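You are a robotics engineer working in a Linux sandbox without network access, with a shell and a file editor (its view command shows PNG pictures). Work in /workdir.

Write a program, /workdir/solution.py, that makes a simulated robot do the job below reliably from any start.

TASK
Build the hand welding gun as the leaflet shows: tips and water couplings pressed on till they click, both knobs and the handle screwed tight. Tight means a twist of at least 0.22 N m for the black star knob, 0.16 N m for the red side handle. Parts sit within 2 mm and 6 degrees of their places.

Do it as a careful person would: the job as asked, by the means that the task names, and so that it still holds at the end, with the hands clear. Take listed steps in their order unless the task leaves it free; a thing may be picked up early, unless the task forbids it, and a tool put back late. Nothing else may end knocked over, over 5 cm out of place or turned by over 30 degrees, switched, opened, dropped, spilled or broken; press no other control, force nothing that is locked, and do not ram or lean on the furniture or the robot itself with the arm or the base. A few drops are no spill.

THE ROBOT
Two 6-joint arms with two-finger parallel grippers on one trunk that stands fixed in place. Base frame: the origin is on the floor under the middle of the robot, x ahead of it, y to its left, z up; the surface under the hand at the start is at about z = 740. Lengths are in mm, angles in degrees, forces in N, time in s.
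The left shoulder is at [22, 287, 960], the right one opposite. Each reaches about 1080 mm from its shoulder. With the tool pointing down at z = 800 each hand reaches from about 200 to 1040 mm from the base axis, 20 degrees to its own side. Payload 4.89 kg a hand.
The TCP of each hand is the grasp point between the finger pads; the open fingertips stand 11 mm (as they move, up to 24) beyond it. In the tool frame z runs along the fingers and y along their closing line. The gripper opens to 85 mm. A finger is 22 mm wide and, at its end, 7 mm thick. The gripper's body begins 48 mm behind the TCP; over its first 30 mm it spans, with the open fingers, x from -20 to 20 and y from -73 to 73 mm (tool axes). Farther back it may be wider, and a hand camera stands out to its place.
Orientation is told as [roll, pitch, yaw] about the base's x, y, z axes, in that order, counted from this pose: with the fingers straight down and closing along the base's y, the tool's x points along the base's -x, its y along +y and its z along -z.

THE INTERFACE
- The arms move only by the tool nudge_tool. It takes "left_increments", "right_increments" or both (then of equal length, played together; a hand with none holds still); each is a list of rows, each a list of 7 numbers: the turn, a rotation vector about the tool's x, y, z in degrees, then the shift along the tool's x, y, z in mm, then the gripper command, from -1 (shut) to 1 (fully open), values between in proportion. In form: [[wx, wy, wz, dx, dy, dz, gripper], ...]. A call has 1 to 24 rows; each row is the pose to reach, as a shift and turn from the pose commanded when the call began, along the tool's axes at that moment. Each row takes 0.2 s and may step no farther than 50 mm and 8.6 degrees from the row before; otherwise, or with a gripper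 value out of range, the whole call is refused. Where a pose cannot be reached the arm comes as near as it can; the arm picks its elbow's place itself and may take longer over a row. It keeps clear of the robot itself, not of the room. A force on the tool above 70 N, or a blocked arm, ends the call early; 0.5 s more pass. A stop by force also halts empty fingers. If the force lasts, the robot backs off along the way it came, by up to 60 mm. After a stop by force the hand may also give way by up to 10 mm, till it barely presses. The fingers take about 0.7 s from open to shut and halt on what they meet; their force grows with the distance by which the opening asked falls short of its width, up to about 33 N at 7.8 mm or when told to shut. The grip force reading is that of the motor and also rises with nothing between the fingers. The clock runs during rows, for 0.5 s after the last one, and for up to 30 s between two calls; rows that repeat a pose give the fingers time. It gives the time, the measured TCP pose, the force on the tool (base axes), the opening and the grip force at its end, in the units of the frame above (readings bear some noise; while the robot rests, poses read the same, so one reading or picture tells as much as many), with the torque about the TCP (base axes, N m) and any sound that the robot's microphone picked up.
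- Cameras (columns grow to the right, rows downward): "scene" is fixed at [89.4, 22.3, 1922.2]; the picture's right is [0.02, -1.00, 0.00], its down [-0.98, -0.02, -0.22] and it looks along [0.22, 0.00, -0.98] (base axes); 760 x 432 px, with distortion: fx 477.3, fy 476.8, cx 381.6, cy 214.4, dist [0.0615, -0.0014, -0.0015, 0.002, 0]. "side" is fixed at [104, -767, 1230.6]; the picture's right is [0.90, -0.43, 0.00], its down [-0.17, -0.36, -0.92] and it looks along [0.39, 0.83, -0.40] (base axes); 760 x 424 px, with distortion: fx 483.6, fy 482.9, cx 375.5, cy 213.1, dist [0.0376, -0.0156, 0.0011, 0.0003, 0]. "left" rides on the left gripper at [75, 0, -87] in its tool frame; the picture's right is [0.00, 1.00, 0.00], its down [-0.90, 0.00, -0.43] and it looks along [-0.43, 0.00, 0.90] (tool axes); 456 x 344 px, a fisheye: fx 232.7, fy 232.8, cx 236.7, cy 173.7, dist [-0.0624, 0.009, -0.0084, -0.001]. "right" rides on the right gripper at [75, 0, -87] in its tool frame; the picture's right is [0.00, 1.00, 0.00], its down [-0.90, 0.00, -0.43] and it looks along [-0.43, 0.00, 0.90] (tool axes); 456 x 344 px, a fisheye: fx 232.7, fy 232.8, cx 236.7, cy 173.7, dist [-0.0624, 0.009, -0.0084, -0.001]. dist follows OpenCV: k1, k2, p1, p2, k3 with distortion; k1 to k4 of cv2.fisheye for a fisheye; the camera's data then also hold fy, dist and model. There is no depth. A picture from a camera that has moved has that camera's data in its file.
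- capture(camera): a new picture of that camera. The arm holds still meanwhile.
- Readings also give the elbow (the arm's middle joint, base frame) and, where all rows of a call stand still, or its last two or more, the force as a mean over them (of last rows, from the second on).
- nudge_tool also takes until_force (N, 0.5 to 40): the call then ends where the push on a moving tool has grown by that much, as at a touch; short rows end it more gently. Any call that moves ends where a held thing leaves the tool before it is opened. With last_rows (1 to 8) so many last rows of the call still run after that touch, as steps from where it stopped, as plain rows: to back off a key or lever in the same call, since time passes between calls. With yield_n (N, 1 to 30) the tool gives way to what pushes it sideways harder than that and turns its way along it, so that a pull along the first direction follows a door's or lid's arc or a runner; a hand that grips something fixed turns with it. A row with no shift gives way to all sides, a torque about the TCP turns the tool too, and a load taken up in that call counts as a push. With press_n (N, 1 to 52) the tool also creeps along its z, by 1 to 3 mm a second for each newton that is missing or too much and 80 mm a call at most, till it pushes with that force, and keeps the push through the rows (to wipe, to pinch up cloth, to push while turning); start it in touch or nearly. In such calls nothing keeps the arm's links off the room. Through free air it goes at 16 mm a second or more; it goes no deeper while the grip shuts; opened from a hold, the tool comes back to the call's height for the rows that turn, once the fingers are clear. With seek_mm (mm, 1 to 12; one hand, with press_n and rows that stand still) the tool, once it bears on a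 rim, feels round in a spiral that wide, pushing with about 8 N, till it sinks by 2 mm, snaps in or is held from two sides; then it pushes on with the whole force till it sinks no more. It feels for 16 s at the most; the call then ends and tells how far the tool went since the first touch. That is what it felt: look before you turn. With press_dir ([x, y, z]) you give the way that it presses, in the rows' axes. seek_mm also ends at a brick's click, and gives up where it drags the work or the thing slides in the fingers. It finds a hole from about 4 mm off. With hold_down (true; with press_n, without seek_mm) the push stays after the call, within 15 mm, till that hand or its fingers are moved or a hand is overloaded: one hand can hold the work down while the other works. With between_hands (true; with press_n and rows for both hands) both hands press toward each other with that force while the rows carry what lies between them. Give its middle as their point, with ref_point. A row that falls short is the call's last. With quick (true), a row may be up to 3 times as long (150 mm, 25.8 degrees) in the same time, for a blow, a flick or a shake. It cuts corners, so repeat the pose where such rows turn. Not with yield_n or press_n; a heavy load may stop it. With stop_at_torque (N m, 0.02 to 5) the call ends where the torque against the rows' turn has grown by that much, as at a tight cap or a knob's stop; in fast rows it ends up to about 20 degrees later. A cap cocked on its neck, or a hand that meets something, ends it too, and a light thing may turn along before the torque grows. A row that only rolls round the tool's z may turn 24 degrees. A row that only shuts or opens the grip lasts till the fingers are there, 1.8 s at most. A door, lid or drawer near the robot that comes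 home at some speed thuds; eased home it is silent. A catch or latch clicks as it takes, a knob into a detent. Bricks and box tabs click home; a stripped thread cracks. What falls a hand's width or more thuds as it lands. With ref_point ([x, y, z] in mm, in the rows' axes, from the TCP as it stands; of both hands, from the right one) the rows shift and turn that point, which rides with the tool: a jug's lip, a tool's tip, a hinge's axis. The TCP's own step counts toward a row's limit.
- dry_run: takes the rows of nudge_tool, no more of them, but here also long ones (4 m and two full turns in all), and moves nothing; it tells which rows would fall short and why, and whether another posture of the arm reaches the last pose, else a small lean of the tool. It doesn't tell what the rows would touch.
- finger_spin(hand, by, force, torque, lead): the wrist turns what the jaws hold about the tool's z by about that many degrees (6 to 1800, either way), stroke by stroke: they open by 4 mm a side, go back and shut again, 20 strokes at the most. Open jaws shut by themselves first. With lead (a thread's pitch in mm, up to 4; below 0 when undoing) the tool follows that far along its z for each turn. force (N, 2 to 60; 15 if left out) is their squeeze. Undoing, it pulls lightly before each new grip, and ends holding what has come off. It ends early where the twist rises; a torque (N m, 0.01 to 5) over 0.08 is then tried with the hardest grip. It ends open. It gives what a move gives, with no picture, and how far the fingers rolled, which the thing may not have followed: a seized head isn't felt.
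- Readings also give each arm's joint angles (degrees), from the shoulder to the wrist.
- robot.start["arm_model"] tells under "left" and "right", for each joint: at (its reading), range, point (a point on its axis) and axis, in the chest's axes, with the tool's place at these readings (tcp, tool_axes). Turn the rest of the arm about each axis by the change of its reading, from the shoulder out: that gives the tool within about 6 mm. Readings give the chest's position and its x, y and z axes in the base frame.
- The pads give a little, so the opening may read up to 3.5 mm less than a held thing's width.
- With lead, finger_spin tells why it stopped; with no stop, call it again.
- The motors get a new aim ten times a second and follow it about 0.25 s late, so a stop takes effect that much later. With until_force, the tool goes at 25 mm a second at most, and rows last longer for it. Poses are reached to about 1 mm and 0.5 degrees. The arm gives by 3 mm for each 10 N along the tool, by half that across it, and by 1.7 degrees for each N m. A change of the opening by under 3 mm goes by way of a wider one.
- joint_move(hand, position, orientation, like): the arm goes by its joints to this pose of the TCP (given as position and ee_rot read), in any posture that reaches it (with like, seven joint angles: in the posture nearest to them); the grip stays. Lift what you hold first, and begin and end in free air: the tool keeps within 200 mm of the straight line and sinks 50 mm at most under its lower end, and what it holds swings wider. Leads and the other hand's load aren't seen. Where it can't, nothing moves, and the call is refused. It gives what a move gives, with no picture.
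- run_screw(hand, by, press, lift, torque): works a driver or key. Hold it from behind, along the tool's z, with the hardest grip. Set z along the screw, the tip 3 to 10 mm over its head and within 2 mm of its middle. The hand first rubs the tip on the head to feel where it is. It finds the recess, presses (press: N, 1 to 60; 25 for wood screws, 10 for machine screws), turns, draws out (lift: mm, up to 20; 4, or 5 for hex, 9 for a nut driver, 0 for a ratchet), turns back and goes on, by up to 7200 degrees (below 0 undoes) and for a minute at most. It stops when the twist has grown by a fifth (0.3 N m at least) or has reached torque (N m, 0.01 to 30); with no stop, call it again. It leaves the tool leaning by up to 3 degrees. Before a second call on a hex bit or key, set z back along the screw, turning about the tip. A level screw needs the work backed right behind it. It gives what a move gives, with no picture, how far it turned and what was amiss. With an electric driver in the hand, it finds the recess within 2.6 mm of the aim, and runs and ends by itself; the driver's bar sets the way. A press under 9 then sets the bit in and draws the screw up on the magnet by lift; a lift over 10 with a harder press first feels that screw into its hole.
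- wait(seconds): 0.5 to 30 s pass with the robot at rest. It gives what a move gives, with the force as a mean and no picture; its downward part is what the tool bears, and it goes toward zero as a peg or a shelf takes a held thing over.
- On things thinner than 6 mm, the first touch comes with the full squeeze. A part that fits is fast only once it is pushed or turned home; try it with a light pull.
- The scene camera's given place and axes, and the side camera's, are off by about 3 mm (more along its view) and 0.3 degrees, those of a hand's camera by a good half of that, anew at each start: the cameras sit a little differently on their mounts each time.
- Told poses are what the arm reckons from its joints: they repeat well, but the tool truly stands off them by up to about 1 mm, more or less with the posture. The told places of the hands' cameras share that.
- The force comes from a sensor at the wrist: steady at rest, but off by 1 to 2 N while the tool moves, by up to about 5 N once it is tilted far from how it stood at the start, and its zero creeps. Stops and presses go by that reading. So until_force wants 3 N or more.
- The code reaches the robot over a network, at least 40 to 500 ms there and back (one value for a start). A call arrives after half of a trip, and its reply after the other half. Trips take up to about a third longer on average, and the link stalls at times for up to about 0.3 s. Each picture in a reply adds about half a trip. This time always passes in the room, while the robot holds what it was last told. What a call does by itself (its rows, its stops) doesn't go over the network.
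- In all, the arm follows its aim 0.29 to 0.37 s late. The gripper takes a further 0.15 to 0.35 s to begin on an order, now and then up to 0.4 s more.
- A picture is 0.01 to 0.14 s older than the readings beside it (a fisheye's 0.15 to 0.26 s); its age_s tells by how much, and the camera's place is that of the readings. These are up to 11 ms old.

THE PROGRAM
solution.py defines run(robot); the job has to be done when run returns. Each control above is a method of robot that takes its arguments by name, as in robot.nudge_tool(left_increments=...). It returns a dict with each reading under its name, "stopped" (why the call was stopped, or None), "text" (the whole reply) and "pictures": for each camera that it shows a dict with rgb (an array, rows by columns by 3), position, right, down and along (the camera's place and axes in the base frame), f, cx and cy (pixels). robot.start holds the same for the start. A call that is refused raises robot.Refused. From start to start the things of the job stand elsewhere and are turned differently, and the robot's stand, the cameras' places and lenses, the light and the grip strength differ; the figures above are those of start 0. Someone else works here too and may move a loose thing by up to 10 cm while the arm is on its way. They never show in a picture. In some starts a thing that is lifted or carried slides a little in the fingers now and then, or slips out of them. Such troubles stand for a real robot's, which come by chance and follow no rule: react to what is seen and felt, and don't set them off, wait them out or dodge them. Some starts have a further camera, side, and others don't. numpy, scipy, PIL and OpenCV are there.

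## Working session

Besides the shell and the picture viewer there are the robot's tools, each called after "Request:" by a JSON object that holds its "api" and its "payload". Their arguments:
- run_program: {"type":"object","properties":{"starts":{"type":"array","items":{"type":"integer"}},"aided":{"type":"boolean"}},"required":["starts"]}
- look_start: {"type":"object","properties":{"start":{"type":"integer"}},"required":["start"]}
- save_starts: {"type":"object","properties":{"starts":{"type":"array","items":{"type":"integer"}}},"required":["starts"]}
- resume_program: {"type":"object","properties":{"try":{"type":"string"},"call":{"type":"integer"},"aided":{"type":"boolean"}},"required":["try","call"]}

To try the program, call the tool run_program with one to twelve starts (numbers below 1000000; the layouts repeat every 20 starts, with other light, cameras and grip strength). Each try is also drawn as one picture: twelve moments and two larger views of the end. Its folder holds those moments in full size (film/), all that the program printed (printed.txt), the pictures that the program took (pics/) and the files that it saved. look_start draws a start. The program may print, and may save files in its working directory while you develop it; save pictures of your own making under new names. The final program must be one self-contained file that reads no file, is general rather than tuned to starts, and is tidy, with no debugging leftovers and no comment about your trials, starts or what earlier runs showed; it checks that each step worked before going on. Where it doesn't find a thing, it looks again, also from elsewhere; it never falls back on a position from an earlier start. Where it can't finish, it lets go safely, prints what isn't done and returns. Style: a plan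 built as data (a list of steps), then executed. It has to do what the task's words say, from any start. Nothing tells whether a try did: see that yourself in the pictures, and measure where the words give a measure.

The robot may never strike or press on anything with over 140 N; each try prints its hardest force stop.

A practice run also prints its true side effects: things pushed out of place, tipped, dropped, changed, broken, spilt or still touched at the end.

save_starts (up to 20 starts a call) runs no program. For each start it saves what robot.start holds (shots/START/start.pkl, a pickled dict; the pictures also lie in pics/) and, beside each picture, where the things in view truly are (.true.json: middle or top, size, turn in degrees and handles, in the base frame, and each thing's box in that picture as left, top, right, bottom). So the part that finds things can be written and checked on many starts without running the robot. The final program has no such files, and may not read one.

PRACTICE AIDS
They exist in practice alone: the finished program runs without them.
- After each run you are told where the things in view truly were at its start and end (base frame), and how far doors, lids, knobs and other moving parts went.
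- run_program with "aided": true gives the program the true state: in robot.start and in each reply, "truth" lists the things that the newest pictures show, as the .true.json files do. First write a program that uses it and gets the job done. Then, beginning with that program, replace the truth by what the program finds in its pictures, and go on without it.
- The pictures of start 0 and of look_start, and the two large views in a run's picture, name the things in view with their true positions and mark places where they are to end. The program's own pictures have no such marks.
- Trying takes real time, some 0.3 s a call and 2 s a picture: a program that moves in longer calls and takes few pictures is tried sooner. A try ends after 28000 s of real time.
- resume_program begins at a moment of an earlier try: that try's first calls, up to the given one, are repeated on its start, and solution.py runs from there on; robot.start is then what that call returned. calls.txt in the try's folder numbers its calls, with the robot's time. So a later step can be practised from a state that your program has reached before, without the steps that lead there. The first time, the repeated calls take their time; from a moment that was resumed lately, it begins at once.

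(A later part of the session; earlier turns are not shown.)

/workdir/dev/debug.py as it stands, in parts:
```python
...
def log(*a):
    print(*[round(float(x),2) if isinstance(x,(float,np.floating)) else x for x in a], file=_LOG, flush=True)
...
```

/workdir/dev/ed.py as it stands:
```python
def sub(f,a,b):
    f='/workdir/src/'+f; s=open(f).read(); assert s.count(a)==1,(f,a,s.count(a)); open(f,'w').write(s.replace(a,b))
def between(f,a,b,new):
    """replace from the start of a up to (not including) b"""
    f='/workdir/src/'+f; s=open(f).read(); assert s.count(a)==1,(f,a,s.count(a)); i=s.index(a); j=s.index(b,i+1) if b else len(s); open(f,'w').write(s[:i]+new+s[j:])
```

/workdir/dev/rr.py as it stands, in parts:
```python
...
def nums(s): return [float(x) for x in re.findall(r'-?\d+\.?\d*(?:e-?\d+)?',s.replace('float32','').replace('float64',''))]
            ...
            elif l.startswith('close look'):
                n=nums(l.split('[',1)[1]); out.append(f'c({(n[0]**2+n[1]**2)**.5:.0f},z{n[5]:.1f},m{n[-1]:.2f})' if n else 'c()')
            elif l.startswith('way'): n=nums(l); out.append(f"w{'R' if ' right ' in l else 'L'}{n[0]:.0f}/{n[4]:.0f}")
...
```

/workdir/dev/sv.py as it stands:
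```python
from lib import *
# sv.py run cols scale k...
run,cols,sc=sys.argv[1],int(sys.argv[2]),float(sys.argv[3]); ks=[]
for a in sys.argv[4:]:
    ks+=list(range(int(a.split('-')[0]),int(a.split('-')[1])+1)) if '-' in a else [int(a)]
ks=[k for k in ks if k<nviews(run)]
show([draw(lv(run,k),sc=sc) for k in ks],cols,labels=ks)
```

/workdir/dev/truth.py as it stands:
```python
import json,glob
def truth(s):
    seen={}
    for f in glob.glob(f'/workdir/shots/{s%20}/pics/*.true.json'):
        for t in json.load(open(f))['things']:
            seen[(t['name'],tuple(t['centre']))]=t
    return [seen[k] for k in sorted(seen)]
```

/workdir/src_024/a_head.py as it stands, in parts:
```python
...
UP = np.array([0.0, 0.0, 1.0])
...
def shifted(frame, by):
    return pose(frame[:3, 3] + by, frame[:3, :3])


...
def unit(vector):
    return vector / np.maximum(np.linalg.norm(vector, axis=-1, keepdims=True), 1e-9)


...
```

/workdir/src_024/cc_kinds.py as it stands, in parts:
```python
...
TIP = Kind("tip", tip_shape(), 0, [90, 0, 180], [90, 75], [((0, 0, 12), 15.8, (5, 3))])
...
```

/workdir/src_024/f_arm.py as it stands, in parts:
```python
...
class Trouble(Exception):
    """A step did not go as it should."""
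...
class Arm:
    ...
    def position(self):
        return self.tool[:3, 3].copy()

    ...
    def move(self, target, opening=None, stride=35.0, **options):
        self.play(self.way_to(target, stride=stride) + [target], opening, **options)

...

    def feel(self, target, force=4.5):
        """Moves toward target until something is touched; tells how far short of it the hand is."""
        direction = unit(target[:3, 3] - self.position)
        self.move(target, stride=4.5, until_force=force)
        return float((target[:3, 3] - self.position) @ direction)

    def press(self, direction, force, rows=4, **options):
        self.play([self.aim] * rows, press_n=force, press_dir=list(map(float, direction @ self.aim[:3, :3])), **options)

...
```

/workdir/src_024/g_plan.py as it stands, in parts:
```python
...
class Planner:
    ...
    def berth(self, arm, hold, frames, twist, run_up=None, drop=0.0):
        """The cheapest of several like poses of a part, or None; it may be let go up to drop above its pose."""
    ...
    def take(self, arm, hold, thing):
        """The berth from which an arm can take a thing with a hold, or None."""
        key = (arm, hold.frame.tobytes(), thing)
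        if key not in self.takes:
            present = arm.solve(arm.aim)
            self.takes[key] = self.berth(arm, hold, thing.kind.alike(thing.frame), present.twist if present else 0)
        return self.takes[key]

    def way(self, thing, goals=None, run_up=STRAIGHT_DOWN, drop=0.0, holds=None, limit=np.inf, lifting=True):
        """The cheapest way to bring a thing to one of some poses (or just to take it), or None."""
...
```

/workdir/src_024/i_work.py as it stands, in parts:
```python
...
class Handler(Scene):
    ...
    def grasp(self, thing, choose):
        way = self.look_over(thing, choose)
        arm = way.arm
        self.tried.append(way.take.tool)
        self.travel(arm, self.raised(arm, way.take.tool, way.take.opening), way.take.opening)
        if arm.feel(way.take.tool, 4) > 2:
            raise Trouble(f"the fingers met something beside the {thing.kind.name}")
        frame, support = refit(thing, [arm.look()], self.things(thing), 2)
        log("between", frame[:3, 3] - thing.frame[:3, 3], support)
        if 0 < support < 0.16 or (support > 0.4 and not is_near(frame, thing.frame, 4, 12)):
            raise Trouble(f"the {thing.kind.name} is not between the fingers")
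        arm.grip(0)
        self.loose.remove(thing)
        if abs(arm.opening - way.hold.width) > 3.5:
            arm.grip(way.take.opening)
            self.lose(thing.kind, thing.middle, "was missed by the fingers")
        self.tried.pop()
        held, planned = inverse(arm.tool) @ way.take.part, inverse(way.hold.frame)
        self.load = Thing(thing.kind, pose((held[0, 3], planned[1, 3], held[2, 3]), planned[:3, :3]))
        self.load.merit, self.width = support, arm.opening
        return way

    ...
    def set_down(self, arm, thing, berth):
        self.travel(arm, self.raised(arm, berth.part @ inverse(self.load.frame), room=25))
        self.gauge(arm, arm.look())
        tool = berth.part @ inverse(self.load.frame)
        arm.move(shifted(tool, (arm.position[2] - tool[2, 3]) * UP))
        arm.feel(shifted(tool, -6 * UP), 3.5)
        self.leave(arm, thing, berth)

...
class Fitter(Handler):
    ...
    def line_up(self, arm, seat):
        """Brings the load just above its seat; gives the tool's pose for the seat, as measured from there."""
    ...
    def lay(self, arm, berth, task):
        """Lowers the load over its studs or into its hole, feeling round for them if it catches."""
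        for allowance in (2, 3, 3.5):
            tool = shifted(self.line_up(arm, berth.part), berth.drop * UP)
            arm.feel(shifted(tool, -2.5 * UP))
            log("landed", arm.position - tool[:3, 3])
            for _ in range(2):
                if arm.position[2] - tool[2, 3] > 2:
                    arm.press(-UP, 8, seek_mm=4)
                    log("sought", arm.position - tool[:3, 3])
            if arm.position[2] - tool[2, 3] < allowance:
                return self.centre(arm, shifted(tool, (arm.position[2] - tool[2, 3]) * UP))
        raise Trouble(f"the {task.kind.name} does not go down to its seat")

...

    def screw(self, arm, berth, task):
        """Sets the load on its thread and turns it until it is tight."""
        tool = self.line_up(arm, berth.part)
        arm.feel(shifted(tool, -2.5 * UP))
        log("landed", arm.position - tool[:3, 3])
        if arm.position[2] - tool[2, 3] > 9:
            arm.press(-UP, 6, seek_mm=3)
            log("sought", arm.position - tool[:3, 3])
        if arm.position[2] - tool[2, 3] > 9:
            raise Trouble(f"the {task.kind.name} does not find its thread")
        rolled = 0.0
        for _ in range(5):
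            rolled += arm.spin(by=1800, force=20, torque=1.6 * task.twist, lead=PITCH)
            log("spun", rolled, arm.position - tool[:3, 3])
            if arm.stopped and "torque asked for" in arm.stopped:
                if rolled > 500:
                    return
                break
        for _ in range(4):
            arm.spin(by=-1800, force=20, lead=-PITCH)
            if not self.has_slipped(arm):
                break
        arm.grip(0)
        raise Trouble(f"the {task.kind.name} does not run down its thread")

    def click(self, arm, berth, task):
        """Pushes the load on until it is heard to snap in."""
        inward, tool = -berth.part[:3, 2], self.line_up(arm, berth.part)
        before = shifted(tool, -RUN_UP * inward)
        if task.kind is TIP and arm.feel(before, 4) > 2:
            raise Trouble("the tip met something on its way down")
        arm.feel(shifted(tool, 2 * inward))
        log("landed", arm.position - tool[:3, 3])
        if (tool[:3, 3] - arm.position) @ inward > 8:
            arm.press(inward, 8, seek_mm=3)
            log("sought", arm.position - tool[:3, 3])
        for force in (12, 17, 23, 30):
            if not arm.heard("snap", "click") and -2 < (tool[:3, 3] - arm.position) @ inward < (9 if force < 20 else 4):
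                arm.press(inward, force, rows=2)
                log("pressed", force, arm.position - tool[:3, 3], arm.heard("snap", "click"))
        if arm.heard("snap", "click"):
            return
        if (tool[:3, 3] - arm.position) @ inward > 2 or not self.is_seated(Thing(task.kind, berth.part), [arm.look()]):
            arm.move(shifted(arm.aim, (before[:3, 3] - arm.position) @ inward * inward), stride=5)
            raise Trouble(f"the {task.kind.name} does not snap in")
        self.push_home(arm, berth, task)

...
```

View /workdir/runs/024_start107/film.png

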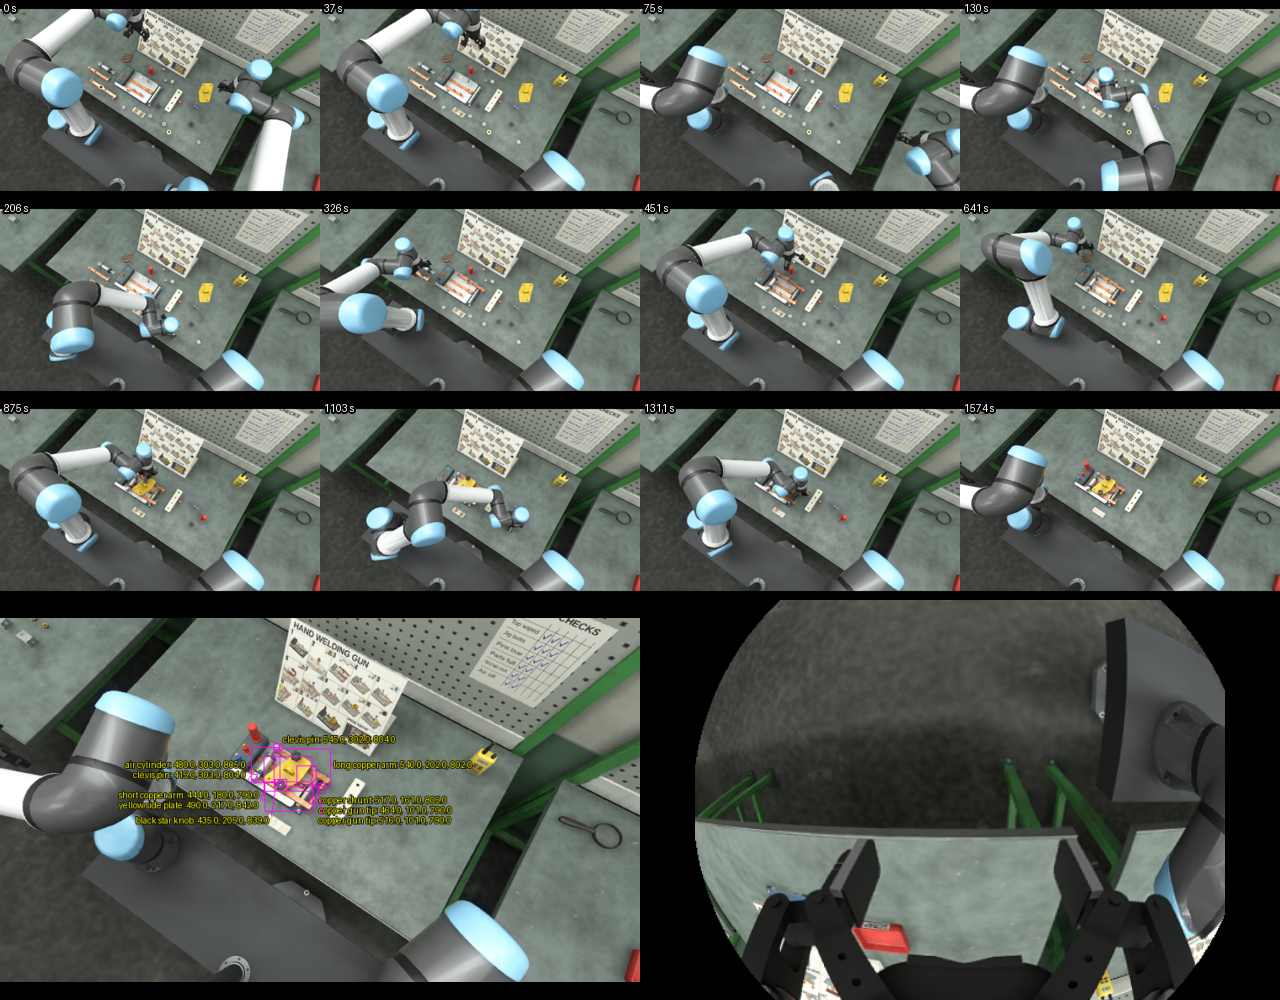

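```bash
cd /workdir/dev; cat rr.py; python3 - <<'E'
import re
s=open('rr.py').read()
s=s.replace("n=nums(l.split('[',1)[1]);","n=nums(l.split('[',1)[1]) if '[' in l else None;")
open('rr.py','w').write(s)
E
W=400 python3 rr.py 24 | tail -42
```

```text
"""rr.py run[:start] : only the recoveries"""
import sys,re,glob
def nums(s): return [float(x) for x in re.findall(r'-?\d+\.?\d*(?:e-?\d+)?',s.replace('float32','').replace('float64',''))]
for a in sys.argv[1:]:
    r,_,s=a.partition(':')
    for d in sorted(glob.glob(f'/workdir/runs/{int(r):03d}_start{s or "*"}')):
        print('\n#####',d.split('/')[-1]); out=[]; view=None; hot=False
        for l in list(open(d+'/log.txt'))+['== end']:
            l=re.sub(' +',' ',l.strip())
            if l.startswith('view'): view=l[5:]
            elif l.startswith('=='):
                if hot: print(' '.join(out)[:int(__import__('os').environ.get('W',700))])
                out=[f'[{l[3:13]}]']; hot=False
            elif l.startswith('DROP'): out.append('DROP')
            elif l.startswith('TROUBLE'):
                hot=True
                if 'purpose' not in l: out.append(f'!v{view}:'+re.sub(r'TROUBLE |the |clevis |star |flanged |side ','',l)[:42]+';')
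            elif l.startswith('refound'): n=nums(l); out.append(f'F v{view}({n[0]:.0f},{n[1]:.0f},z{n[5]:.1f},m{n[6]:.2f})')
            elif l.startswith('close look'):
                n=nums(l.split('[',1)[1]); out.append(f'c({(n[0]**2+n[1]**2)**.5:.0f},z{n[5]:.1f},m{n[-1]:.2f})' if n else 'c()')
            elif l.startswith('way'): n=nums(l); out.append(f"w{'R' if ' right ' in l else 'L'}{n[0]:.0f}/{n[4]:.0f}")
            elif l.startswith(('detour','drag','uncov','pushed')): hot=True; out.append(l[:22]+';')
            elif l.startswith('held'): out.append('H')
            elif l.startswith('out of reach') and out[-1]!='OOR': out.append('OOR')

##### 024_start100
[air cylind] wL1/0 !v44:hand did not get to its place; wL2/0 c(1,z1.0,m0.21) H

##### 024_start101
[bush on th] wL2/0 c(2,z1.0,m0.43) !v31:bush is not between fingers; wL2/0 c(83,z1.0,m0.41) wL2/0 c(0,z1.0,m0.34) H
[long arm o] uncovering star knob; wL4/0 c(0,z1.0,m0.19) H c(0,z1.0,m0.38) OOR wL4/15 c(0,z1.0,m0.39) H

##### 024_start102
[air cylind] detour inf False; dragging [27.5 47.63 0; wL3/0 c(1,z1.0,m0.23) c(1,z1.0,m0.21) wL1/0 c(0,z1.0,m0.21) H

##### 024_start103
[bush on th] wL2/0 c(2,z1.0,m0.33) !v31:bush is not between fingers; wL2/0 c(55,z1.0,m0.30) wL2/0 c(0,z1.0,m0.20) H

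##### 024_start104
[short arm ] uncovering star knob; wR1/0 c(2,z1.0,m0.27) H c(1,z1.0,m0.36) wL2/0 c(1,z1.0,m0.40) H

##### 024_start105

##### 024_start106
[blue coupl] wR0/0 c(0,z1.0,m0.28) H !v127:blue coupling has left fingers; F v130(354,-421,z0.0,m0.23) detour inf True; wR0/0 c(0,z0.0,m0.25) H c(10,z0.0,m0.25) detour 16.46 False; wR16/60 c(0,z0.0,m0.28) H

##### 024_start107
[short arm ] uncovering star knob; wL0/0 c(1,z1.0,m0.28) H c(1,z1.0,m0.31) wL1/0 c(1,z1.0,m0.42) H
[clevis pin] wL0/0 c(1,z1.0,m0.23) H !v62:stopped in row 8 (left hand): held thing l; F v65(712,292,z0.0,m0.15) detour inf False; wL0/0 c(1,z1.0,m0.26) H c(1,z1.0,m0.22) detour inf True; wR18/30 c(2,z0.0,m0.23) H !v74:stopped in row 4 (right hand): held thing ; F v77(671,188,z0.0,m0.17) detour 23.83 False; wL24/60 c(2,z0.0,m0.18) H
[knob on th] wL0/0 c(1,z1.0,m0.28) H !v122:knob does not find its thread; c(2,z1.0,m0.29) wL0/0 c(0,z1.0,m0.27) H
[blue coupl] detour 17.79 False; wR18/60 c(1,z0.0,m0.24) H !v157:stopped in row 9 (right hand): held thing ; F v160(576,-230,z0.0,m0.26) detour 16.43 False; wR16/60 c(0,z0.0,m0.26) H

##### 024_start108
[short arm ] wL0/0 c(1,z1.0,m0.45) H !v42:stopped in row 8 (left hand): held thing l; F v45(419,574,z1.0,m0.37) wL0/0 c(1,z1.0,m0.43) H
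[shunt on i] wL1/0 c(1,z1.0,m0.48) H !v67:stopped in row 5 (left hand): held thing l; F v70(652,626,z1.0,m0.38) wL1/0 c(0,z1.0,m0.48) H

##### 024_start109

##### 024_start110
[clevis pin] wL0/0 c(2,z1.0,m0.16) H !v52:pin has left fingers; F v55(663,-57,z0.0,m0.12) wL0/0 c(3,z1.0,m0.18) H
[clevis pin] detour inf True; wL1/0 c(1,z0.0,m0.14) H c(1,z0.0,m0.18) detour 21.98 False; wR22/60 c(1,z0.0,m0.16) !v67:pin is not between fingers; detour 22.37 False; wR22/60 c() wR22/60 c(1,z0.0,m0.21) H
[collar on ] wL0/0 c(2,z1.0,m0.40) H !v84:stopped in row 9 (left hand): held thing l; F v87(349,-47,z1.0,m0.32) wL0/0 c(1,z1.0,m0.33) H

##### 024_start111
[spacer on ] wL1/0 c(2,z1.0,m0.48) !v89:fingers met something benylon spacer; wL2/0 c(0,z1.0,m0.46) H
[side handl] wL0/0 c(1,z1.0,m0.18) H !v122:stopped in row 3 (left hand): held thing l; F v125(625,162,z1.0,m0.26) wL0/0 c(0,z1.0,m0.27) H
```

```bash
cd /workdir/runs; for d in 024_*; do echo "$d: $(grep -c 'torque asked for' $d/log.txt) tight; $(grep -E '^pressed .* True' $d/log.txt | awk '{printf $2" "}') | $(grep -E '^spun' $d/log.txt | awk '{printf $2" "}')"; done; grep -B3 -A2 'torque asked for' 024_start103/log.txt | cut -c1-420 | head -40
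```

```text
024_start100: 3 tight; 17 23 17 12  | 980.0 1880.0 2185.0 1040.0 1940.0 2168.0 1026.0 
024_start101: 3 tight; 12 12 17  | 970.0 1870.0 2173.0 970.0 1870.0 2174.0 1070.0 1070.0 
024_start102: 3 tight; 12 17 17  | 980.0 1880.0 2185.0 1050.0 1950.0 2178.0 1026.0 
024_start103: 3 tight; 17 12 17 12  | 1030.0 1930.0 2183.0 1030.0 1930.0 2183.0 1070.0 1070.0 
024_start104: 3 tight; 17 23 17  | 1100.0 2000.0 2207.0 980.0 1880.0 2184.0 1025.0 
024_start105: 3 tight; 12 12 12 12  | 1110.0 2010.0 2192.0 1040.0 1940.0 2170.0 1020.0 1059.0 
024_start106: 3 tight; 12 17 12 12  | 990.0 1890.0 2194.0 1100.0 2000.0 2181.0 1020.0 1058.0 
024_start107: 3 tight; 12 23 12 12  | 1030.0 1930.0 2182.0 1030.0 1930.0 2187.0 1024.0 
024_start108: 3 tight; 12 12 17 12  | 1090.0 1990.0 2190.0 1060.0 1960.0 2204.0 1023.0 
024_start109: 3 tight; 12 12 12 12  | 1090.0 1990.0 2191.0 1030.0 1930.0 2167.0 1060.0 1068.0 
024_start110: 3 tight; 17 12 17 12  | 1030.0 1930.0 2208.0 1030.0 1930.0 2194.0 1025.0 
024_start111: 3 tight; 12 12 17 17  | 1090.0 1990.0 2193.0 1030.0 1930.0 2184.0 1076.0 
spun 1030.0 [ 1.08 -0.28  4.45]
  #377 t=967.8 l p=[545.  220.  861.5] r=[0.1, -0.4, -160.4] F=[-0.7  0.1  0.1] T=[-0.01 -0.12  0.02] w=48.1 g=0.1 fingers rolled: 900.0 strokes: 6
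spun 1930.0 [ 0.68 -0.38  2.25]
  #378 t=1005.7 l p=[545.7 219.9 860.4] r=[-0.4, -0.1, -21.7] F=[-0.8  0.3 -0.5] T=[-0.04 -0.14  0.  ] w=48.4 g=0.1 fingers rolled: 253.0 strokes: 4 stopped: the twist at the wrist rose to the torque asked for
spun 2183.0 [ 1.38 -0.48  1.15]
  #379 t=1007.1 l p=[545.7 219.9 860.4] r=[-0.4, -0.1, -21.7] F=[-0.9 -0.3 -0.4] T=[ 0.04 -0.14 -0.01] w=48.4 g=0.1
--
spun 1030.0 [0.48 0.43 4.55]
  #399 t=1175.6 l p=[435.1 204.6 862.2] r=[-0.2, -0.7, -159.7] F=[-0.3  0.  -0.2] T=[ 0.02 -0.07  0.01] w=48.1 g=0.0 fingers rolled: 900.0 strokes: 6
spun 1930.0 [ 0.68 -0.07  2.65]
  #400 t=1213.0 l p=[435.3 204.8 862. ] r=[-0.3, 0.6, -4.1] F=[-0.5 -0.4 -0.4] T=[ 0.07 -0.1   0.01] w=48.4 g=0.1 fingers rolled: 253.0 strokes: 4 stopped: the twist at the wrist rose to the torque asked for
spun 2183.0 [0.88 0.13 2.45]
  #401 t=1214.3 l p=[435.3 204.8 862. ] r=[-0.3, 0.6, -4.1] F=[-0.6 -0.1 -0.1] T=[ 0.02 -0.1   0.01] w=48.4 g=0.1
--
landed [-0.12  0.26  1.05]
  #463 t=1383.8 l p=[533.2 377.1 901.4] r=[0.0, 0.9, -139.2] F=[-0.2  0.1 -0.2] T=[ 0.   -0.06  0.01] w=44.1 g=0.1 fingers rolled: 1070.0 strokes: 7
spun 1070.0 [-0.62  0.16 -0.95]
  #464 t=1406.0 l p=[533.1 376.8 901.7] r=[0.1, -0.5, 35.9] F=[0.1 0.4 0. ] T=[-0.03 -0.02  0.02] w=44.1 g=0.0 fingers rolled: 0.0 strokes: 2 stopped: the twist at the wrist rose to the torque asked for
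spun 1070.0 [-0.72 -0.14 -0.65]
  #465 t=1408.5 l p=[533.1 376.8 901.7] r=[0.1, -0.5, 35.9] F=[-0.2 -0.3  0.4] T=[ 0.08 -0.04  0.03] w=45.2 g=0.0
```

```bash
cd /workdir/runs; for d in 024_*; do echo "$d: $(grep -cE 'heard.*(snap|click)' $d/log.txt)  $(grep -oE 'heard[^#]*' $d/log.txt | sed 's/[0-9.]\+/N/g' | sort | uniq -c | tr '\n' ';' | cut -c1-300)"; done; grep -B8 -A4 'did not get to its place' 024_start100/log.txt | cut -c1-330
```

```text
024_start100: 4        4 heard: snap;
024_start101: 4        3 heard: snap;      1 heard: snap stopped in row N (left hand): it sank and bears again, or is held from two sides; the commanded pose is now the measured one;
024_start102: 4        3 heard: snap;      1 heard: snap stopped in row N (left hand): it sank and bears again, or is held from two sides; the commanded pose is now the measured one;
024_start103: 4        4 heard: snap;
024_start104: 4        3 heard: snap;      1 heard: snap stopped in row N (left hand): it sank and bears again, or is held from two sides; the commanded pose is now the measured one;
024_start105: 4        4 heard: snap;
024_start106: 4        4 heard: snap;
024_start107: 4        4 heard: snap;
024_start108: 4        4 heard: snap;
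024_start109: 4        4 heard: snap;
024_start110: 4        4 heard: snap;
024_start111: 4        4 heard: snap;
  #138 t=300.9 l p=[385.1 130.3 809.3] r=[0.3, 0.2, 90.0] F=[-5.5 -4.2 -2.6] T=[-0.22  0.09  0.23] w=18.1 g=34.8
  #139 t=302.5 l p=[385.2 130.3 809.4] r=[0.3, 0.2, 90.0] F=[ 0.6 -0.1  0.4] T=[-0.02  0.11 -0.02] w=33.6 g=0.1
  #140 t=304.2 l p=[386.5 131.3 863.8] r=[-0.2, 0.1, 89.5] F=[0.4 0.1 0.1] T=[-0.03  0.07 -0.02] w=33.6 g=0.2
  view 44
placed [0.99 0.66 0.  ] -0.11 0.71
== air cylinder between post and long arm
way air cylinder left 1.19 0.0 0.38 0.81 0.0 46.5
  #144 t=314.4 l p=[458.6 680.  823. ] r=[0.1, -0.2, 10.8] F=[ 0.  -0.1  0.6] T=[-0.02  0.02  0.01] w=85.1 g=0.0
TROUBLE the hand did not get to its place
  #145 t=315.5 l p=[458.6 679.8 823.1] r=[0.1, -0.2, 10.9] F=[0.1 0.1 0.5] T=[-0.04  0.06  0.  ] w=85.1 g=0.0
way air cylinder left 1.69 0.88 0.01 0.81 0.0 46.5
  #148 t=319.8 l p=[445.1 676.6 821.7] r=[0.1, -0.2, 10.9] F=[0.4 0.  0.2] T=[-0.02  0.06 -0.02] w=85.1 g=0.1
  view 45
```

```bash
cd /workdir/runs; grep -B22 -A6 'does not find its thread' 024_start107/log.txt | cut -c1-300; echo; grep -B10 -A8 'met something beside' 024_start111/log.txt | cut -c1-300
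```

```text
way star knob left 0.19 0.0 0.1 0.09 0.0 48.2
  #437 t=859.9 l p=[427.8 -99.4 820.6] r=[-0.1, -0.2, 30.4] F=[0.6 0.4 0.4] T=[-0.08  0.1  -0.01] w=85.3 g=0.0
  view 119
close look star knob (array([0.04, 0.66, 0.  ]), array([0., 0., 1.]), -90.11866802747404, np.float32(0.27703056))
  #441 t=864.1 l p=[427.7 -98.7 771.4] r=[-0.1, 0.3, 29.9] F=[ 1.  -0.7  0.5] T=[ 0.07  0.13 -0.02] w=48.4 g=0.1
  #442 t=865.3 l p=[427.7 -98.6 770.3] r=[-0.1, 0.3, 29.9] F=[ 0.8 -0.2  0.8] T=[-0.01  0.12 -0.01] w=48.4 g=0.1
  view 120
between [-0.26 -0.12  0.  ] 0.48
  #444 t=866.9 l p=[427.7 -98.5 770.2] r=[-0.1, 0.1, 30.0] F=[0.3 0.4 0.5] T=[-0.1   0.06  0.  ] w=32.1 g=20.0
held star knob [-1.0, 0.0, 0.0, -0.1828, 0.0, 1.0, 0.0, 0.0, 0.0, 0.0, -1.0, 30.2005]
  #445 t=868.6 l p=[427.7 -98.5 795.3] r=[-0.1, 0.0, 30.0] F=[ 1.   0.6 -0.2] T=[-0.12  0.14 -0.02] w=32.1 g=20.2
  view 121
gauge [-1.59 -0.23 -0.   -0.    0.   -0.01] 0.56 [-0.25 -0.1  -2.08 -0.    0.   -0.15] 0.63
  #447 t=872.7 l p=[548.3 220.7 880.3] r=[0.2, -0.1, 29.9] F=[0.9 0.7 0.4] T=[-0.13  0.14  0.  ] w=32.1 g=19.9
  view 122
gauge [-0.05  0.08  0.    0.    0.    0.03] 0.5 [ 0.85  0.18 -1.46  0.    0.    0.08] 0.61
jig [-0.14  0.17  0.  ] 0.76
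  #449 t=874.1 l p=[548.2 220.8 879. ] r=[0.2, -0.1, 29.9] F=[1.1 0.3 0. ] T=[-0.06  0.18  0.  ] w=32.1 g=19.7
  #450 t=875.3 l p=[548.5 220.7 876.1] r=[0.2, -0.1, 29.9] F=[1.1 0.8 0.7] T=[-0.14  0.14  0.  ] w=32.1 g=20.0 stopped in row 3 (left hand): the force on the tool changed by as much as was asked; the commanded pose now lies on the row's line, as far along as the tool got
landed [ 1.38 -0.38 18.03]
  #451 t=880.6 l p=[545.8 220.7 867.7] r=[0.4, 0.0, 29.9] F=[0.2 0.9 1.1] T=[-0.14  0.03  0.01] w=32.1 g=19.8 the left tool went since the first touch: [-2.3, -0.1, -8.5] stopped in row 4 (left hand): it sank and bears again, or is held from two sides; the commanded pose is now the measured one
sought [-1.32 -0.38  9.63]
TROUBLE the star knob does not find its thread
  #452 t=882.2 l p=[545.7 220.4 897.1] r=[0.4, -0.1, 29.9] F=[0.5 0.4 0. ] T=[-0.07  0.08 -0.02] w=32.1 g=20.0
  #453 t=886.0 l p=[633.7  99.8 795.6] r=[0.5, -0.2, -14.9] F=[0.3 0.2 0.5] T=[-0.07  0.02 -0.01] w=32.1 g=20.0
  view 123
gauge [ 0.03  0.83  0.   -0.   -0.    0.03] 0.42 [ 0.76  0.92 -1.46 -0.   -0.    0.24] 0.5
  #455 t=887.2 l p=[632.9  99.2 795.5] r=[0.5, -0.2, -15.3] F=[ 1.1 -0.1  0.8] T=[-0.03  0.16  0.  ] w=32.1 g=19.6
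  #456 t=889.3 l p=[633.4  98.7 772.5] r=[0.5, -0.2, -15.3] F=[ 0.5 -0.3  2.2] T=[-0.05  0.09  0.  ] w=32.1 g=20.1 stopped in row 8 (left hand): the force on the tool changed by as much as was asked; the commanded pose now lies on the row's line, as far along as the tool got

  #299 t=586.5 l p=[435.5 256.  886.5] r=[0.1, -0.2, 60.1] F=[-0.2  0.1 -0.2] T=[-0.02 -0.04  0.01] w=37.9 g=0.1
  view 88
placed [-0.13  0.4   0.  ] -0.0 0.69
== spacer on the threaded stud
way nylon spacer left 1.15 0.38 0.74 0.04 0.0 33.8
  #303 t=593.7 l p=[700.6 -23.4 834.8] r=[-0.1, -0.2, 44.9] F=[-0.4  0.4 -0.1] T=[-0.06 -0.06  0.01] w=85.3 g=0.1
  view 89
close look nylon spacer (array([0.28, 1.76, 0.  ]), array([0., 0., 1.]), 0.0, np.float32(0.47731832))
  #307 t=597.6 l p=[700.4 -21.5 796.9] r=[0.2, 0.3, 44.9] F=[-0.2  0.  -0.2] T=[-0.02 -0.03  0.01] w=34.0 g=0.1
  #308 t=599.3 l p=[700.2 -21.7 787.5] r=[0.2, 0.0, 44.9] F=[-0.1  0.1 -0.1] T=[-0.02 -0.04  0.  ] w=34.0 g=0.0 stopped in row 5 (left hand): the force on the tool changed by as much as was asked; the commanded pose now lies on the row's line, as far along as the tool got
TROUBLE the fingers met something beside the nylon spacer
  #309 t=600.5 l p=[700.1 -21.6 792.2] r=[0.2, 0.0, 44.9] F=[-0.1  0.2 -0.1] T=[-0.04 -0.03  0.  ] w=34.0 g=0.0
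way nylon spacer left 2.5 1.5 0.89 0.1 0.0 33.8
  #312 t=606.4 l p=[700.3 -25.2 848.8] r=[-0.1, -0.1, 75.2] F=[-0.2  0.  -0.4] T=[-0.02 -0.05  0.  ] w=85.3 g=0.1
  view 90
close look nylon spacer (array([ 0.12, -0.07,  0.  ]), array([0., 0., 1.]), 0.0, np.float32(0.46355367))
  #316 t=612.2 l p=[701.2 -25.7 792. ] r=[-0.1, -0.1, 75.1] F=[-0.2  0.   0.3] T=[-0.01 -0.04  0.  ] w=34.4 g=0.0
  #317 t=614.2 l p=[700.8 -25.6 773.6] r=[-0.3, -0.3, 75.3] F=[-1.8  0.2  1.8] T=[ 0.06 -0.26  0.06] w=34.4 g=0.0
  view 91
```

```bash
cd /workdir/dev; cat ed.py; python3 - <<'E'
from ed import *
sub('f_arm','''    def feel(self, target, force=4.5):
        """Moves toward target until something is touched; tells how far short of it the hand is."""
        direction = unit(target[:3, 3] - self.position)
        self.move(target, stride=4.5, until_force=force)
        return float((target[:3, 3] - self.position) @ direction)
''','''    def feel(self, target, force=4.5, early=np.inf):
        """Moves toward target until something is touched; tells whether that came, twice, over early mm short of it."""
        direction = unit(target[:3, 3] - self.position)
        for _ in range(2):
            self.move(target, stride=4.5, until_force=force)
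            if (target[:3, 3] - self.position) @ direction <= early:
                return False
        return True
''')
sub('i_work','if arm.feel(way.take.tool, 4) > 2:','if arm.feel(way.take.tool, 4, early=2):')
sub('i_work','arm.feel(shifted(tool, -6 * UP), 3.5)','arm.feel(shifted(tool, -6 * UP), 3.5, early=10)')
sub('i_work','if task.kind is TIP and arm.feel(before, 4) > 2:','if task.kind is TIP and arm.feel(before, 4, early=2):')
sub('i_work','''        if arm.position[2] - tool[2, 3] > 9:
            arm.press(-UP, 6, seek_mm=3)
            log("sought", arm.position - tool[:3, 3])
''','''        for _ in range(2):
            if arm.position[2] - tool[2, 3] > 9:
                arm.press(-UP, 6, seek_mm=3)
                log("sought", arm.position - tool[:3, 3])
''')
E
grep -n "feel(" ../src/*.py; cd ../runs; grep -h -A3 '^landed' 024_*/log.txt 020_*/log.txt | grep -c sought; for d in 024_* 020_*; do awk '/^== knob|^== side handle/{f=1; n=$2} /^== tip|^== red/{f=0} f&&/^(landed|sought)/{printf "%s ", $0}' $d/log.txt | tr -s ' '; echo; done
```

```text
def sub(f,a,b):
    f='/workdir/src/'+f; s=open(f).read(); assert s.count(a)==1,(f,a,s.count(a)); open(f,'w').write(s.replace(a,b))
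def between(f,a,b,new):
    """replace from the start of a up to (not including) b"""
    f='/workdir/src/'+f; s=open(f).read(); assert s.count(a)==1,(f,a,s.count(a)); i=s.index(a); j=s.index(b,i+1) if b else len(s); open(f,'w').write(s[:i]+new+s[j:])
../src/f_arm.py:171:    def feel(self, target, force=4.5):
../src/i_work.py:67:        if arm.feel(way.take.tool, 4) > 2:
../src/i_work.py:135:        arm.feel(shifted(tool, -6 * UP), 3.5)
../src/i_work.py:314:            arm.feel(shifted(tool, -2.5 * UP))
../src/i_work.py:335:        arm.feel(shifted(tool, -2.5 * UP))
../src/i_work.py:361:        if task.kind is TIP and arm.feel(before, 4) > 2:
../src/i_work.py:363:        arm.feel(shifted(tool, 2 * inward))
../src/i_work.py:388:        arm.feel(shifted(start, 9 * inward))
129
landed [0.23 0.19 7.56] landed [-0.16 0.42 7.87] landed [-0.06 -0.06 1.97] 
landed [0.41 0.25 7.57] landed [ 0.2 0.27 15.56] sought [0.2 1.47 7.46] landed [-0.25 0.02 2.17] 
landed [ 0.22 -0.28 6.8 ] landed [ 0.58 -0.08 7.1 ] landed [-0.17 -0.04 1.8 ] 
landed [ 0.58 -0.18 6.45] landed [0.88 0.03 6.75] landed [-0.12 0.26 1.05] 
landed [0.25 0.08 6.89] landed [-0.15 1.04 6.69] landed [0.17 0.21 1.59] 
landed [-0.09 0.11 6.97] landed [0.07 0.37 7.56] landed [-0.35 -0.28 2.16] 
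landed [0.22 0.24 6.65] landed [0.01 0.18 6.92] landed [0.11 0.11 1.92] 
landed [ 1.38 -0.38 18.03] sought [-1.32 -0.38 9.63] landed [0.27 0.06 7.13] landed [ 0.33 -0.32 6.81] landed [-0.15 -0.26 2.13] 
landed [0.63 0.18 7.09] landed [ 0.45 -0.02 7.49] landed [0.27 0.29 1.59] 
landed [0.5 0.21 6.8 ] landed [ 0.61 -0.05 7. ] landed [ 0.03 -0.08 1.9 ] 
landed [-0.06 0.36 7.96] landed [-0.3 0.11 8.46] landed [-0.12 -0.3 2.76] 
landed [0.69 0.31 6.7 ] landed [ 0.5 -0.09 7.09] landed [0.09 0.09 1.79] 
landed [ 0.27 -0.59 6.69] landed [ 0.43 -0.14 7.29] landed [0.49 0.15 1.58] 
landed [0.6 0.07 6.91] landed [ 0.6 -0.39 6.81] landed [0.16 0.36 1.41] 
landed [ 0.31 -0.69 6.8 ] 
landed [-0.09 0.23 7.16] landed [0.38 0.34 7.11] landed [0.15 0.65 2.57] 
landed [ 1.06 -0.49 14.58] sought [0.76 0.31 7.28] landed [0.05 0.38 7.58] landed [-0.13 0.02 2.39] 
landed [0.2 0.44 7.67] landed [-0.18 -0.13 7.77] landed [-0.47 -0.02 2.27] 
landed [0.05 0.25 7.42] landed [0. 0.23 7.53] landed [-0.16 -0.37 2.02] 
landed [0.27 0.21 7.43] landed [ 0.49 -0.12 15.24] sought [-0.11 0.28 7.84] landed [-0.03 0.28 2.63] 
landed [0.49 0.93 7.13] landed [-0.25 -0.26 13.03] sought [ 3.85 -0.36 12.63] landed [-0.02 -0.16 13.83] sought [-3.82 2.04 12.13] landed [ 0.3 0.22 13.73] sought [0.5 0.82 5.83] landed [ 0.74 -0.26 1.63] 
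landed [ 0.28 -0.17 6.95] landed [0.61 0.38 7.05] landed [ 0.09 -0.08 1.75] 
landed [0.4 0.07 6.53] landed [ 0.75 -0.67 6.14] landed [ 0.21 -0.34 1.24] 
landed [0.78 0.28 6.98] landed [0.47 0.34 6.97] landed [ 0.73 -0.05 1.4 ] Traceback (most recent call last):
  File "<stdin>", line 2, in <module>
  File "/workdir/dev/ed.py", line 2, in sub
    f='/workdir/src/'+f; s=open(f).read(); assert s.count(a)==1,(f,a,s.count(a)); open(f,'w').write(s.replace(a,b))
                           ~~~~^^^
FileNotFoundError: [Errno 2] No such file or directory: '/workdir/src/f_arm'
```

```bash
cd /workdir/dev; python3 - <<'E'
from ed import *
sub('f_arm.py','''    def feel(self, target, force=4.5):
        """Moves toward target until something is touched; tells how far short of it the hand is."""
        direction = unit(target[:3, 3] - self.position)
        self.move(target, stride=4.5, until_force=force)
        return float((target[:3, 3] - self.position) @ direction)
''','''    def feel(self, target, force=4.5, early=np.inf):
        """Moves toward target until something is touched; tells whether that was, twice, over early mm short of it."""
        direction = unit(target[:3, 3] - self.position)
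        for _ in range(2):
            self.move(target, stride=4.5, until_force=force)
            if (target[:3, 3] - self.position) @ direction <= early:
                return False
        return True
''')
sub('i_work.py','if arm.feel(way.take.tool, 4) > 2:','if arm.feel(way.take.tool, 4, early=2):')
sub('i_work.py','arm.feel(shifted(tool, -6 * UP), 3.5)','arm.feel(shifted(tool, -6 * UP), 3.5, early=10)')
sub('i_work.py','if task.kind is TIP and arm.feel(before, 4) > 2:','if task.kind is TIP and arm.feel(before, 4, early=2):')
between('i_work.py','''    def screw(self, arm, berth, task):''','''        rolled = 0.0''','''    def start_on_thread(self, arm, berth, task):
        """Lowers the load over its stud until it stands on the first turn of the thread."""
        for _ in range(2):
            tool = self.line_up(arm, berth.part)
            arm.feel(shifted(tool, -2.5 * UP))
            log("landed", arm.position - tool[:3, 3])
            if arm.position[2] - tool[2, 3] > 9:
                arm.press(-UP, 6, seek_mm=3)
                log("sought", arm.position - tool[:3, 3])
            if arm.position[2] - tool[2, 3] < 10:
                return
        raise Trouble(f"the {task.kind.name} does not find its thread")

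    def screw(self, arm, berth, task):
        """Turns the load down its thread until it is tight; undoes it again if it binds early."""
        self.start_on_thread(arm, berth, task)
''')
sub('i_work.py','log("spun", rolled, arm.position - tool[:3, 3])','log("spun", rolled, arm.position)')
E
cd ../runs; grep -l 'sought \[ *3.85' 020_*/log.txt; f=$(grep -l 'sought \[ *3.85' 020_*/log.txt); grep -B14 -A3 'sought \[ *3.85' $f | cut -c1-260;  grep -B9 -A3 'sought \[ *-3.82' $f | cut -c1-260; grep -h -B1 '^sought' 024_*/log.txt | grep -c . 
```

```text
020_start76/log.txt
between [ 0.41 -0.87  0.  ] 0.2
  #410 t=852.7 l p=[612.3 -67.5 770.5] r=[0.1, 0.1, -82.6] F=[ 0.  -0.5  0.4] T=[0.07 0.   0.01] w=34.0 g=27.9
held star knob [-1.0, 0.0, 0.0, 0.2554, 0.0, 1.0, 0.0, 0.0, 0.0, 0.0, -1.0, 30.5]
  #411 t=854.4 l p=[612.  -67.4 795.4] r=[0.0, 0.1, -82.6] F=[-0.5 -0.5 -0.6] T=[ 0.06 -0.07  0.  ] w=34.0 g=27.9
  view 112
gauge [ 0.78 -0.69 -0.   -0.    0.    0.08] 0.11 [-0.1   1.16 -7.11  0.    0.    0.02] 0.25
  #413 t=858.9 l p=[384.1 204.6 880.6] r=[0.1, 0.0, -30.1] F=[-0.4 -0.7 -0.3] T=[ 0.1  -0.04  0.01] w=34.0 g=28.1
  view 113
gauge [-0.02 -0.28  0.    0.   -0.    0.04] 0.13 [-0.25  0.73 -8.49  0.   -0.   -0.01] 0.26
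jig [-0.52  0.    0.  ] 0.79
  #415 t=860.4 l p=[384.1 204.3 879.6] r=[0.1, 0.0, -30.1] F=[-0.2 -0.4 -0.5] T=[ 0.04 -0.02  0.01] w=34.0 g=27.4
  #416 t=861.7 l p=[383.3 203.9 871.8] r=[0.1, 0.0, -30.1] F=[-0.4 -1.7  0.4] T=[ 0.06 -0.09  0.01] w=34.0 g=27.7 stopped in row 4 (left hand): the force on the tool changed by as much as was asked; the commanded pose now lies on the row's line, as far along a
landed [-0.25 -0.26 13.03]
  #417 t=867.9 l p=[387.4 203.8 871.4] r=[0.7, 0.3, -30.1] F=[ 0.  -0.8  0.9] T=[ 0.   -0.03  0.01] w=33.7 g=28.1 the left tool went since the first touch: [3.9, 0.0, -0.2] stopped in row 4 (left hand): it sank and bears again, or is held from two sides; the c
sought [ 3.85 -0.36 12.63]
TROUBLE the star knob does not find its thread
  #418 t=869.5 l p=[387.  203.9 898.5] r=[0.7, 0.4, -30.1] F=[-0.7 -0.7 -0.4] T=[ 0.08 -0.09  0.  ] w=33.7 g=28.4
  #419 t=873.9 l p=[580.3 138.1 780.5] r=[0.8, 0.2, -15.0] F=[-0.6 -0.9 -0.2] T=[ 0.11 -0.06  0.01] w=33.7 g=28.0
gauge [ 0.62 -0.39  0.    0.    0.   -0.01] 0.17 [ 0.02 -0.59  0.81 -0.   -0.    0.04] 0.18
  #438 t=896.8 l p=[383.8 203.7 880.8] r=[0.3, 0.3, -30.1] F=[-0.2 -0.6  0.1] T=[0.07 0.   0.01] w=32.8 g=28.1
  view 119
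gauge [ 1.01 -0.47  0.    0.   -0.    0.16] 0.16 [-0.05  1.05 -7.19 -0.   -0.   -0.02] 0.29
jig [-0.16  0.17  0.  ] 0.77
  #440 t=898.1 l p=[383.7 203.7 879.5] r=[0.3, 0.2, -30.1] F=[-0.4 -0.6  0. ] T=[ 0.08 -0.05  0.01] w=32.8 g=27.4
  #441 t=899.5 l p=[384.  204.1 872.8] r=[-0.1, 0.0, -30.2] F=[-0.2 -0.6  1. ] T=[ 0.08 -0.09  0.  ] w=32.8 g=27.3 stopped in row 4 (left hand): the force on the tool changed by as much as was asked; the commanded pose now lies on the row's line, as far along 
landed [-0.02 -0.16 13.83]
  #442 t=909.7 l p=[380.2 206.3 871.1] r=[-0.4, -0.6, -30.2] F=[-0.2 -0.8  0.6] T=[ 0.07 -0.03  0.02] w=32.0 g=24.6 the left tool went since the first touch: [-3.8, 2.1, -1.4] stopped in row 4 (left hand): it sank and bears again, or is held from two sides; th
sought [-3.82  2.04 12.13]
TROUBLE the star knob does not find its thread
  #443 t=911.2 l p=[379.4 206.4 898. ] r=[-0.5, -0.6, -30.2] F=[-0.5 -0.5 -0.3] T=[ 0.07 -0.05  0.  ] w=32.0 g=25.2
  #444 t=916.0 l p=[580.8 139.1 781.5] r=[-0.2, -0.7, -15.2] F=[-0.5 -0.6 -0.2] T=[ 0.08 -0.05  0.01] w=32.0 g=24.6
160
```

```bash
cd /workdir/dev; cat lib.py | head -60; grep -n -E '^(gauge|held|==)' ../runs/020_start76/log.txt | sed -n '/knob on the thr/,/tip on the long/p' | cut -c1-200; python3 sv.py 20:76 3 1.2 111 112 113 118 119 125
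```

```text
import sys,glob,pickle,time
sys.path.insert(0,'/workdir/dev')
for _f in sorted(glob.glob('/workdir/src/[a-y]*.py')): exec(compile(open(_f).read(),_f,'exec'))
from sheet import sheet
from truth import truth
np.set_printoptions(precision=2,suppress=True,linewidth=200)
def rundir(n):
    r,_,s=str(n).partition(':'); return sorted(glob.glob(f'/workdir/runs/{int(r):03d}_start{s or "*"}'))[0]
def lv(run,k):
    d=pickle.load(open(f'{rundir(run)}/views/{k:03d}.pkl','rb')); v=View.__new__(View); v.__dict__.update(d); v.rgb=v.rgb.astype(np.float32); v.number=k
    v.remount(inverse(v.told)@v.frame); return v
def nviews(run): return len(glob.glob(f'{rundir(run)}/views/*.pkl'))
def old(c,opening=85.):
    tool=pose(c['pose'][0],c['pose'][1]); return View(c,tool,opening,np.eye(4))
def draw(v,items=(),sc=2,crop=None,mask=False):
    im=cv2.resize(v.rgb.astype(np.uint8),None,fx=sc,fy=sc,interpolation=cv2.INTER_CUBIC); allp=[]
    if mask:
        cs,_=cv2.findContours(cv2.resize(v.clear,None,fx=sc,fy=sc,interpolation=cv2.INTER_NEAREST),cv2.RETR_LIST,cv2.CHAIN_APPROX_NONE); cv2.drawContours(im,cs,-1,(255,0,255),1)
    for shape,P,*col in items:
        _,px,_=visible_edges(shape,v,inverse(v.frame)@P,()); allp.append(px)
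        for p in px: cv2.circle(im,tuple(np.round((p+.5)*sc*8-4).astype(int)),8,col[0] if col else (0,255,0),-1,cv2.LINE_AA,3)
    if crop is not None and len(allp[0]):
        lo=np.maximum(allp[0].min(0)-crop,0)*sc; hi=(allp[0].max(0)+crop)*sc; im=im[int(lo[1]):int(hi[1]),int(lo[0]):int(hi[0])]
    return im
def show(ims,cols,size=None,labels=None,out='/workdir/t.png'):
    if size: ims=[cv2.resize(i,None,fx=min(size[0]/i.shape[1],size[1]/i.shape[0]),fy=min(size[0]/i.shape[1],size[1]/i.shape[0]),interpolation=cv2.INTER_AREA) for i in ims]
    sheet(ims,cols,out,labels)
468:== knob on the threaded stud
479:held star knob [-0.866, -0.5, 0.0, -2.9784, -0.5, 0.866, 0.0, 0.0, 0.0, 0.0, -1.0, 33.1949]
482:gauge [ 0.28  0.43  0.   -0.   -0.   -0.26] 0.34 [ 0.2   0.36 -0.02 -0.    0.   -0.61] 0.35
485:gauge [-1.11 -0.14  0.    0.    0.   -0.08] 0.16 [-0.05  0.02 -8.82 -0.    0.   -0.41] 0.24
507:held star knob [-1.0, 0.0, 0.0, 0.1493, 0.0, 1.0, 0.0, 0.0, 0.0, 0.0, -1.0, 30.8995]
510:gauge [ 0.31  1.26  0.   -0.    0.    0.21] 0.3 [ 0.28  1.18 -0.38 -0.    0.    0.28] 0.29
513:gauge [-0.37  1.44  0.    0.   -0.   -0.  ] 0.27 [ 0.04  1.31 -0.46 -0.    0.    0.11] 0.27
529:held star knob [-1.0, 0.0, 0.0, 0.2554, 0.0, 1.0, 0.0, 0.0, 0.0, 0.0, -1.0, 30.5]
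532:gauge [ 0.78 -0.69 -0.   -0.    0.    0.08] 0.11 [-0.1   1.16 -7.11  0.    0.    0.02] 0.25
535:gauge [-0.02 -0.28  0.    0.   -0.    0.04] 0.13 [-0.25  0.73 -8.49  0.   -0.   -0.01] 0.26
546:gauge [ 0.58 -0.41  0.   -0.    0.    0.15] 0.17 [-0.02  2.53 -6.89 -0.    0.    0.07] 0.2
562:held star knob [-1.0, 0.0, 0.0, 0.3832, 0.0, 1.0, 0.0, 0.0, 0.0, 0.0, -1.0, 30.6998]
565:gauge [ 0.62 -0.39  0.    0.    0.   -0.01] 0.17 [ 0.02 -0.59  0.81 -0.   -0.    0.04] 0.18
568:gauge [ 1.01 -0.47  0.    0.   -0.    0.16] 0.16 [-0.05  1.05 -7.19 -0.   -0.   -0.02] 0.29
579:gauge [ 1.17 -1.06  0.    0.    0.    0.03] 0.2 [ 0.09 -2.27  3.39  0.    0.    0.01] 0.2
618:held star knob [-0.2241, -0.1294, 0.9659, -12.9968, -0.5, 0.866, 0.0, -0.0, -0.8365, -0.483, -0.2588, 19.7398]
621:gauge [ 0.36  0.61 -0.   -0.    0.   -0.12] 0.54 [ 0.04  0.62  0.31 -0.    0.   -0.17] 0.54
624:gauge [-0.69  0.58  0.   -0.    0.   -0.03] 0.69 [-0.03  0.82  0.96 -0.    0.    0.07] 0.73
641:held star knob [-1.0, 0.0, 0.0, 0.3124, 0.0, 1.0, 0.0, 0.0, 0.0, 0.0, -1.0, 30.2998]
644:gauge [ 0.47  0.87 -0.    0.   -0.   -0.06] 0.66 [ 0.08  0.88  0.55  0.    0.   -0.16] 0.66
647:gauge [ 0.28 -0.96  0.    0.   -0.   -0.17] 0.66 [ 0.24 -0.96  0.03  0.   -0.   -0.28] 0.66
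664:== tip on the long arm
```

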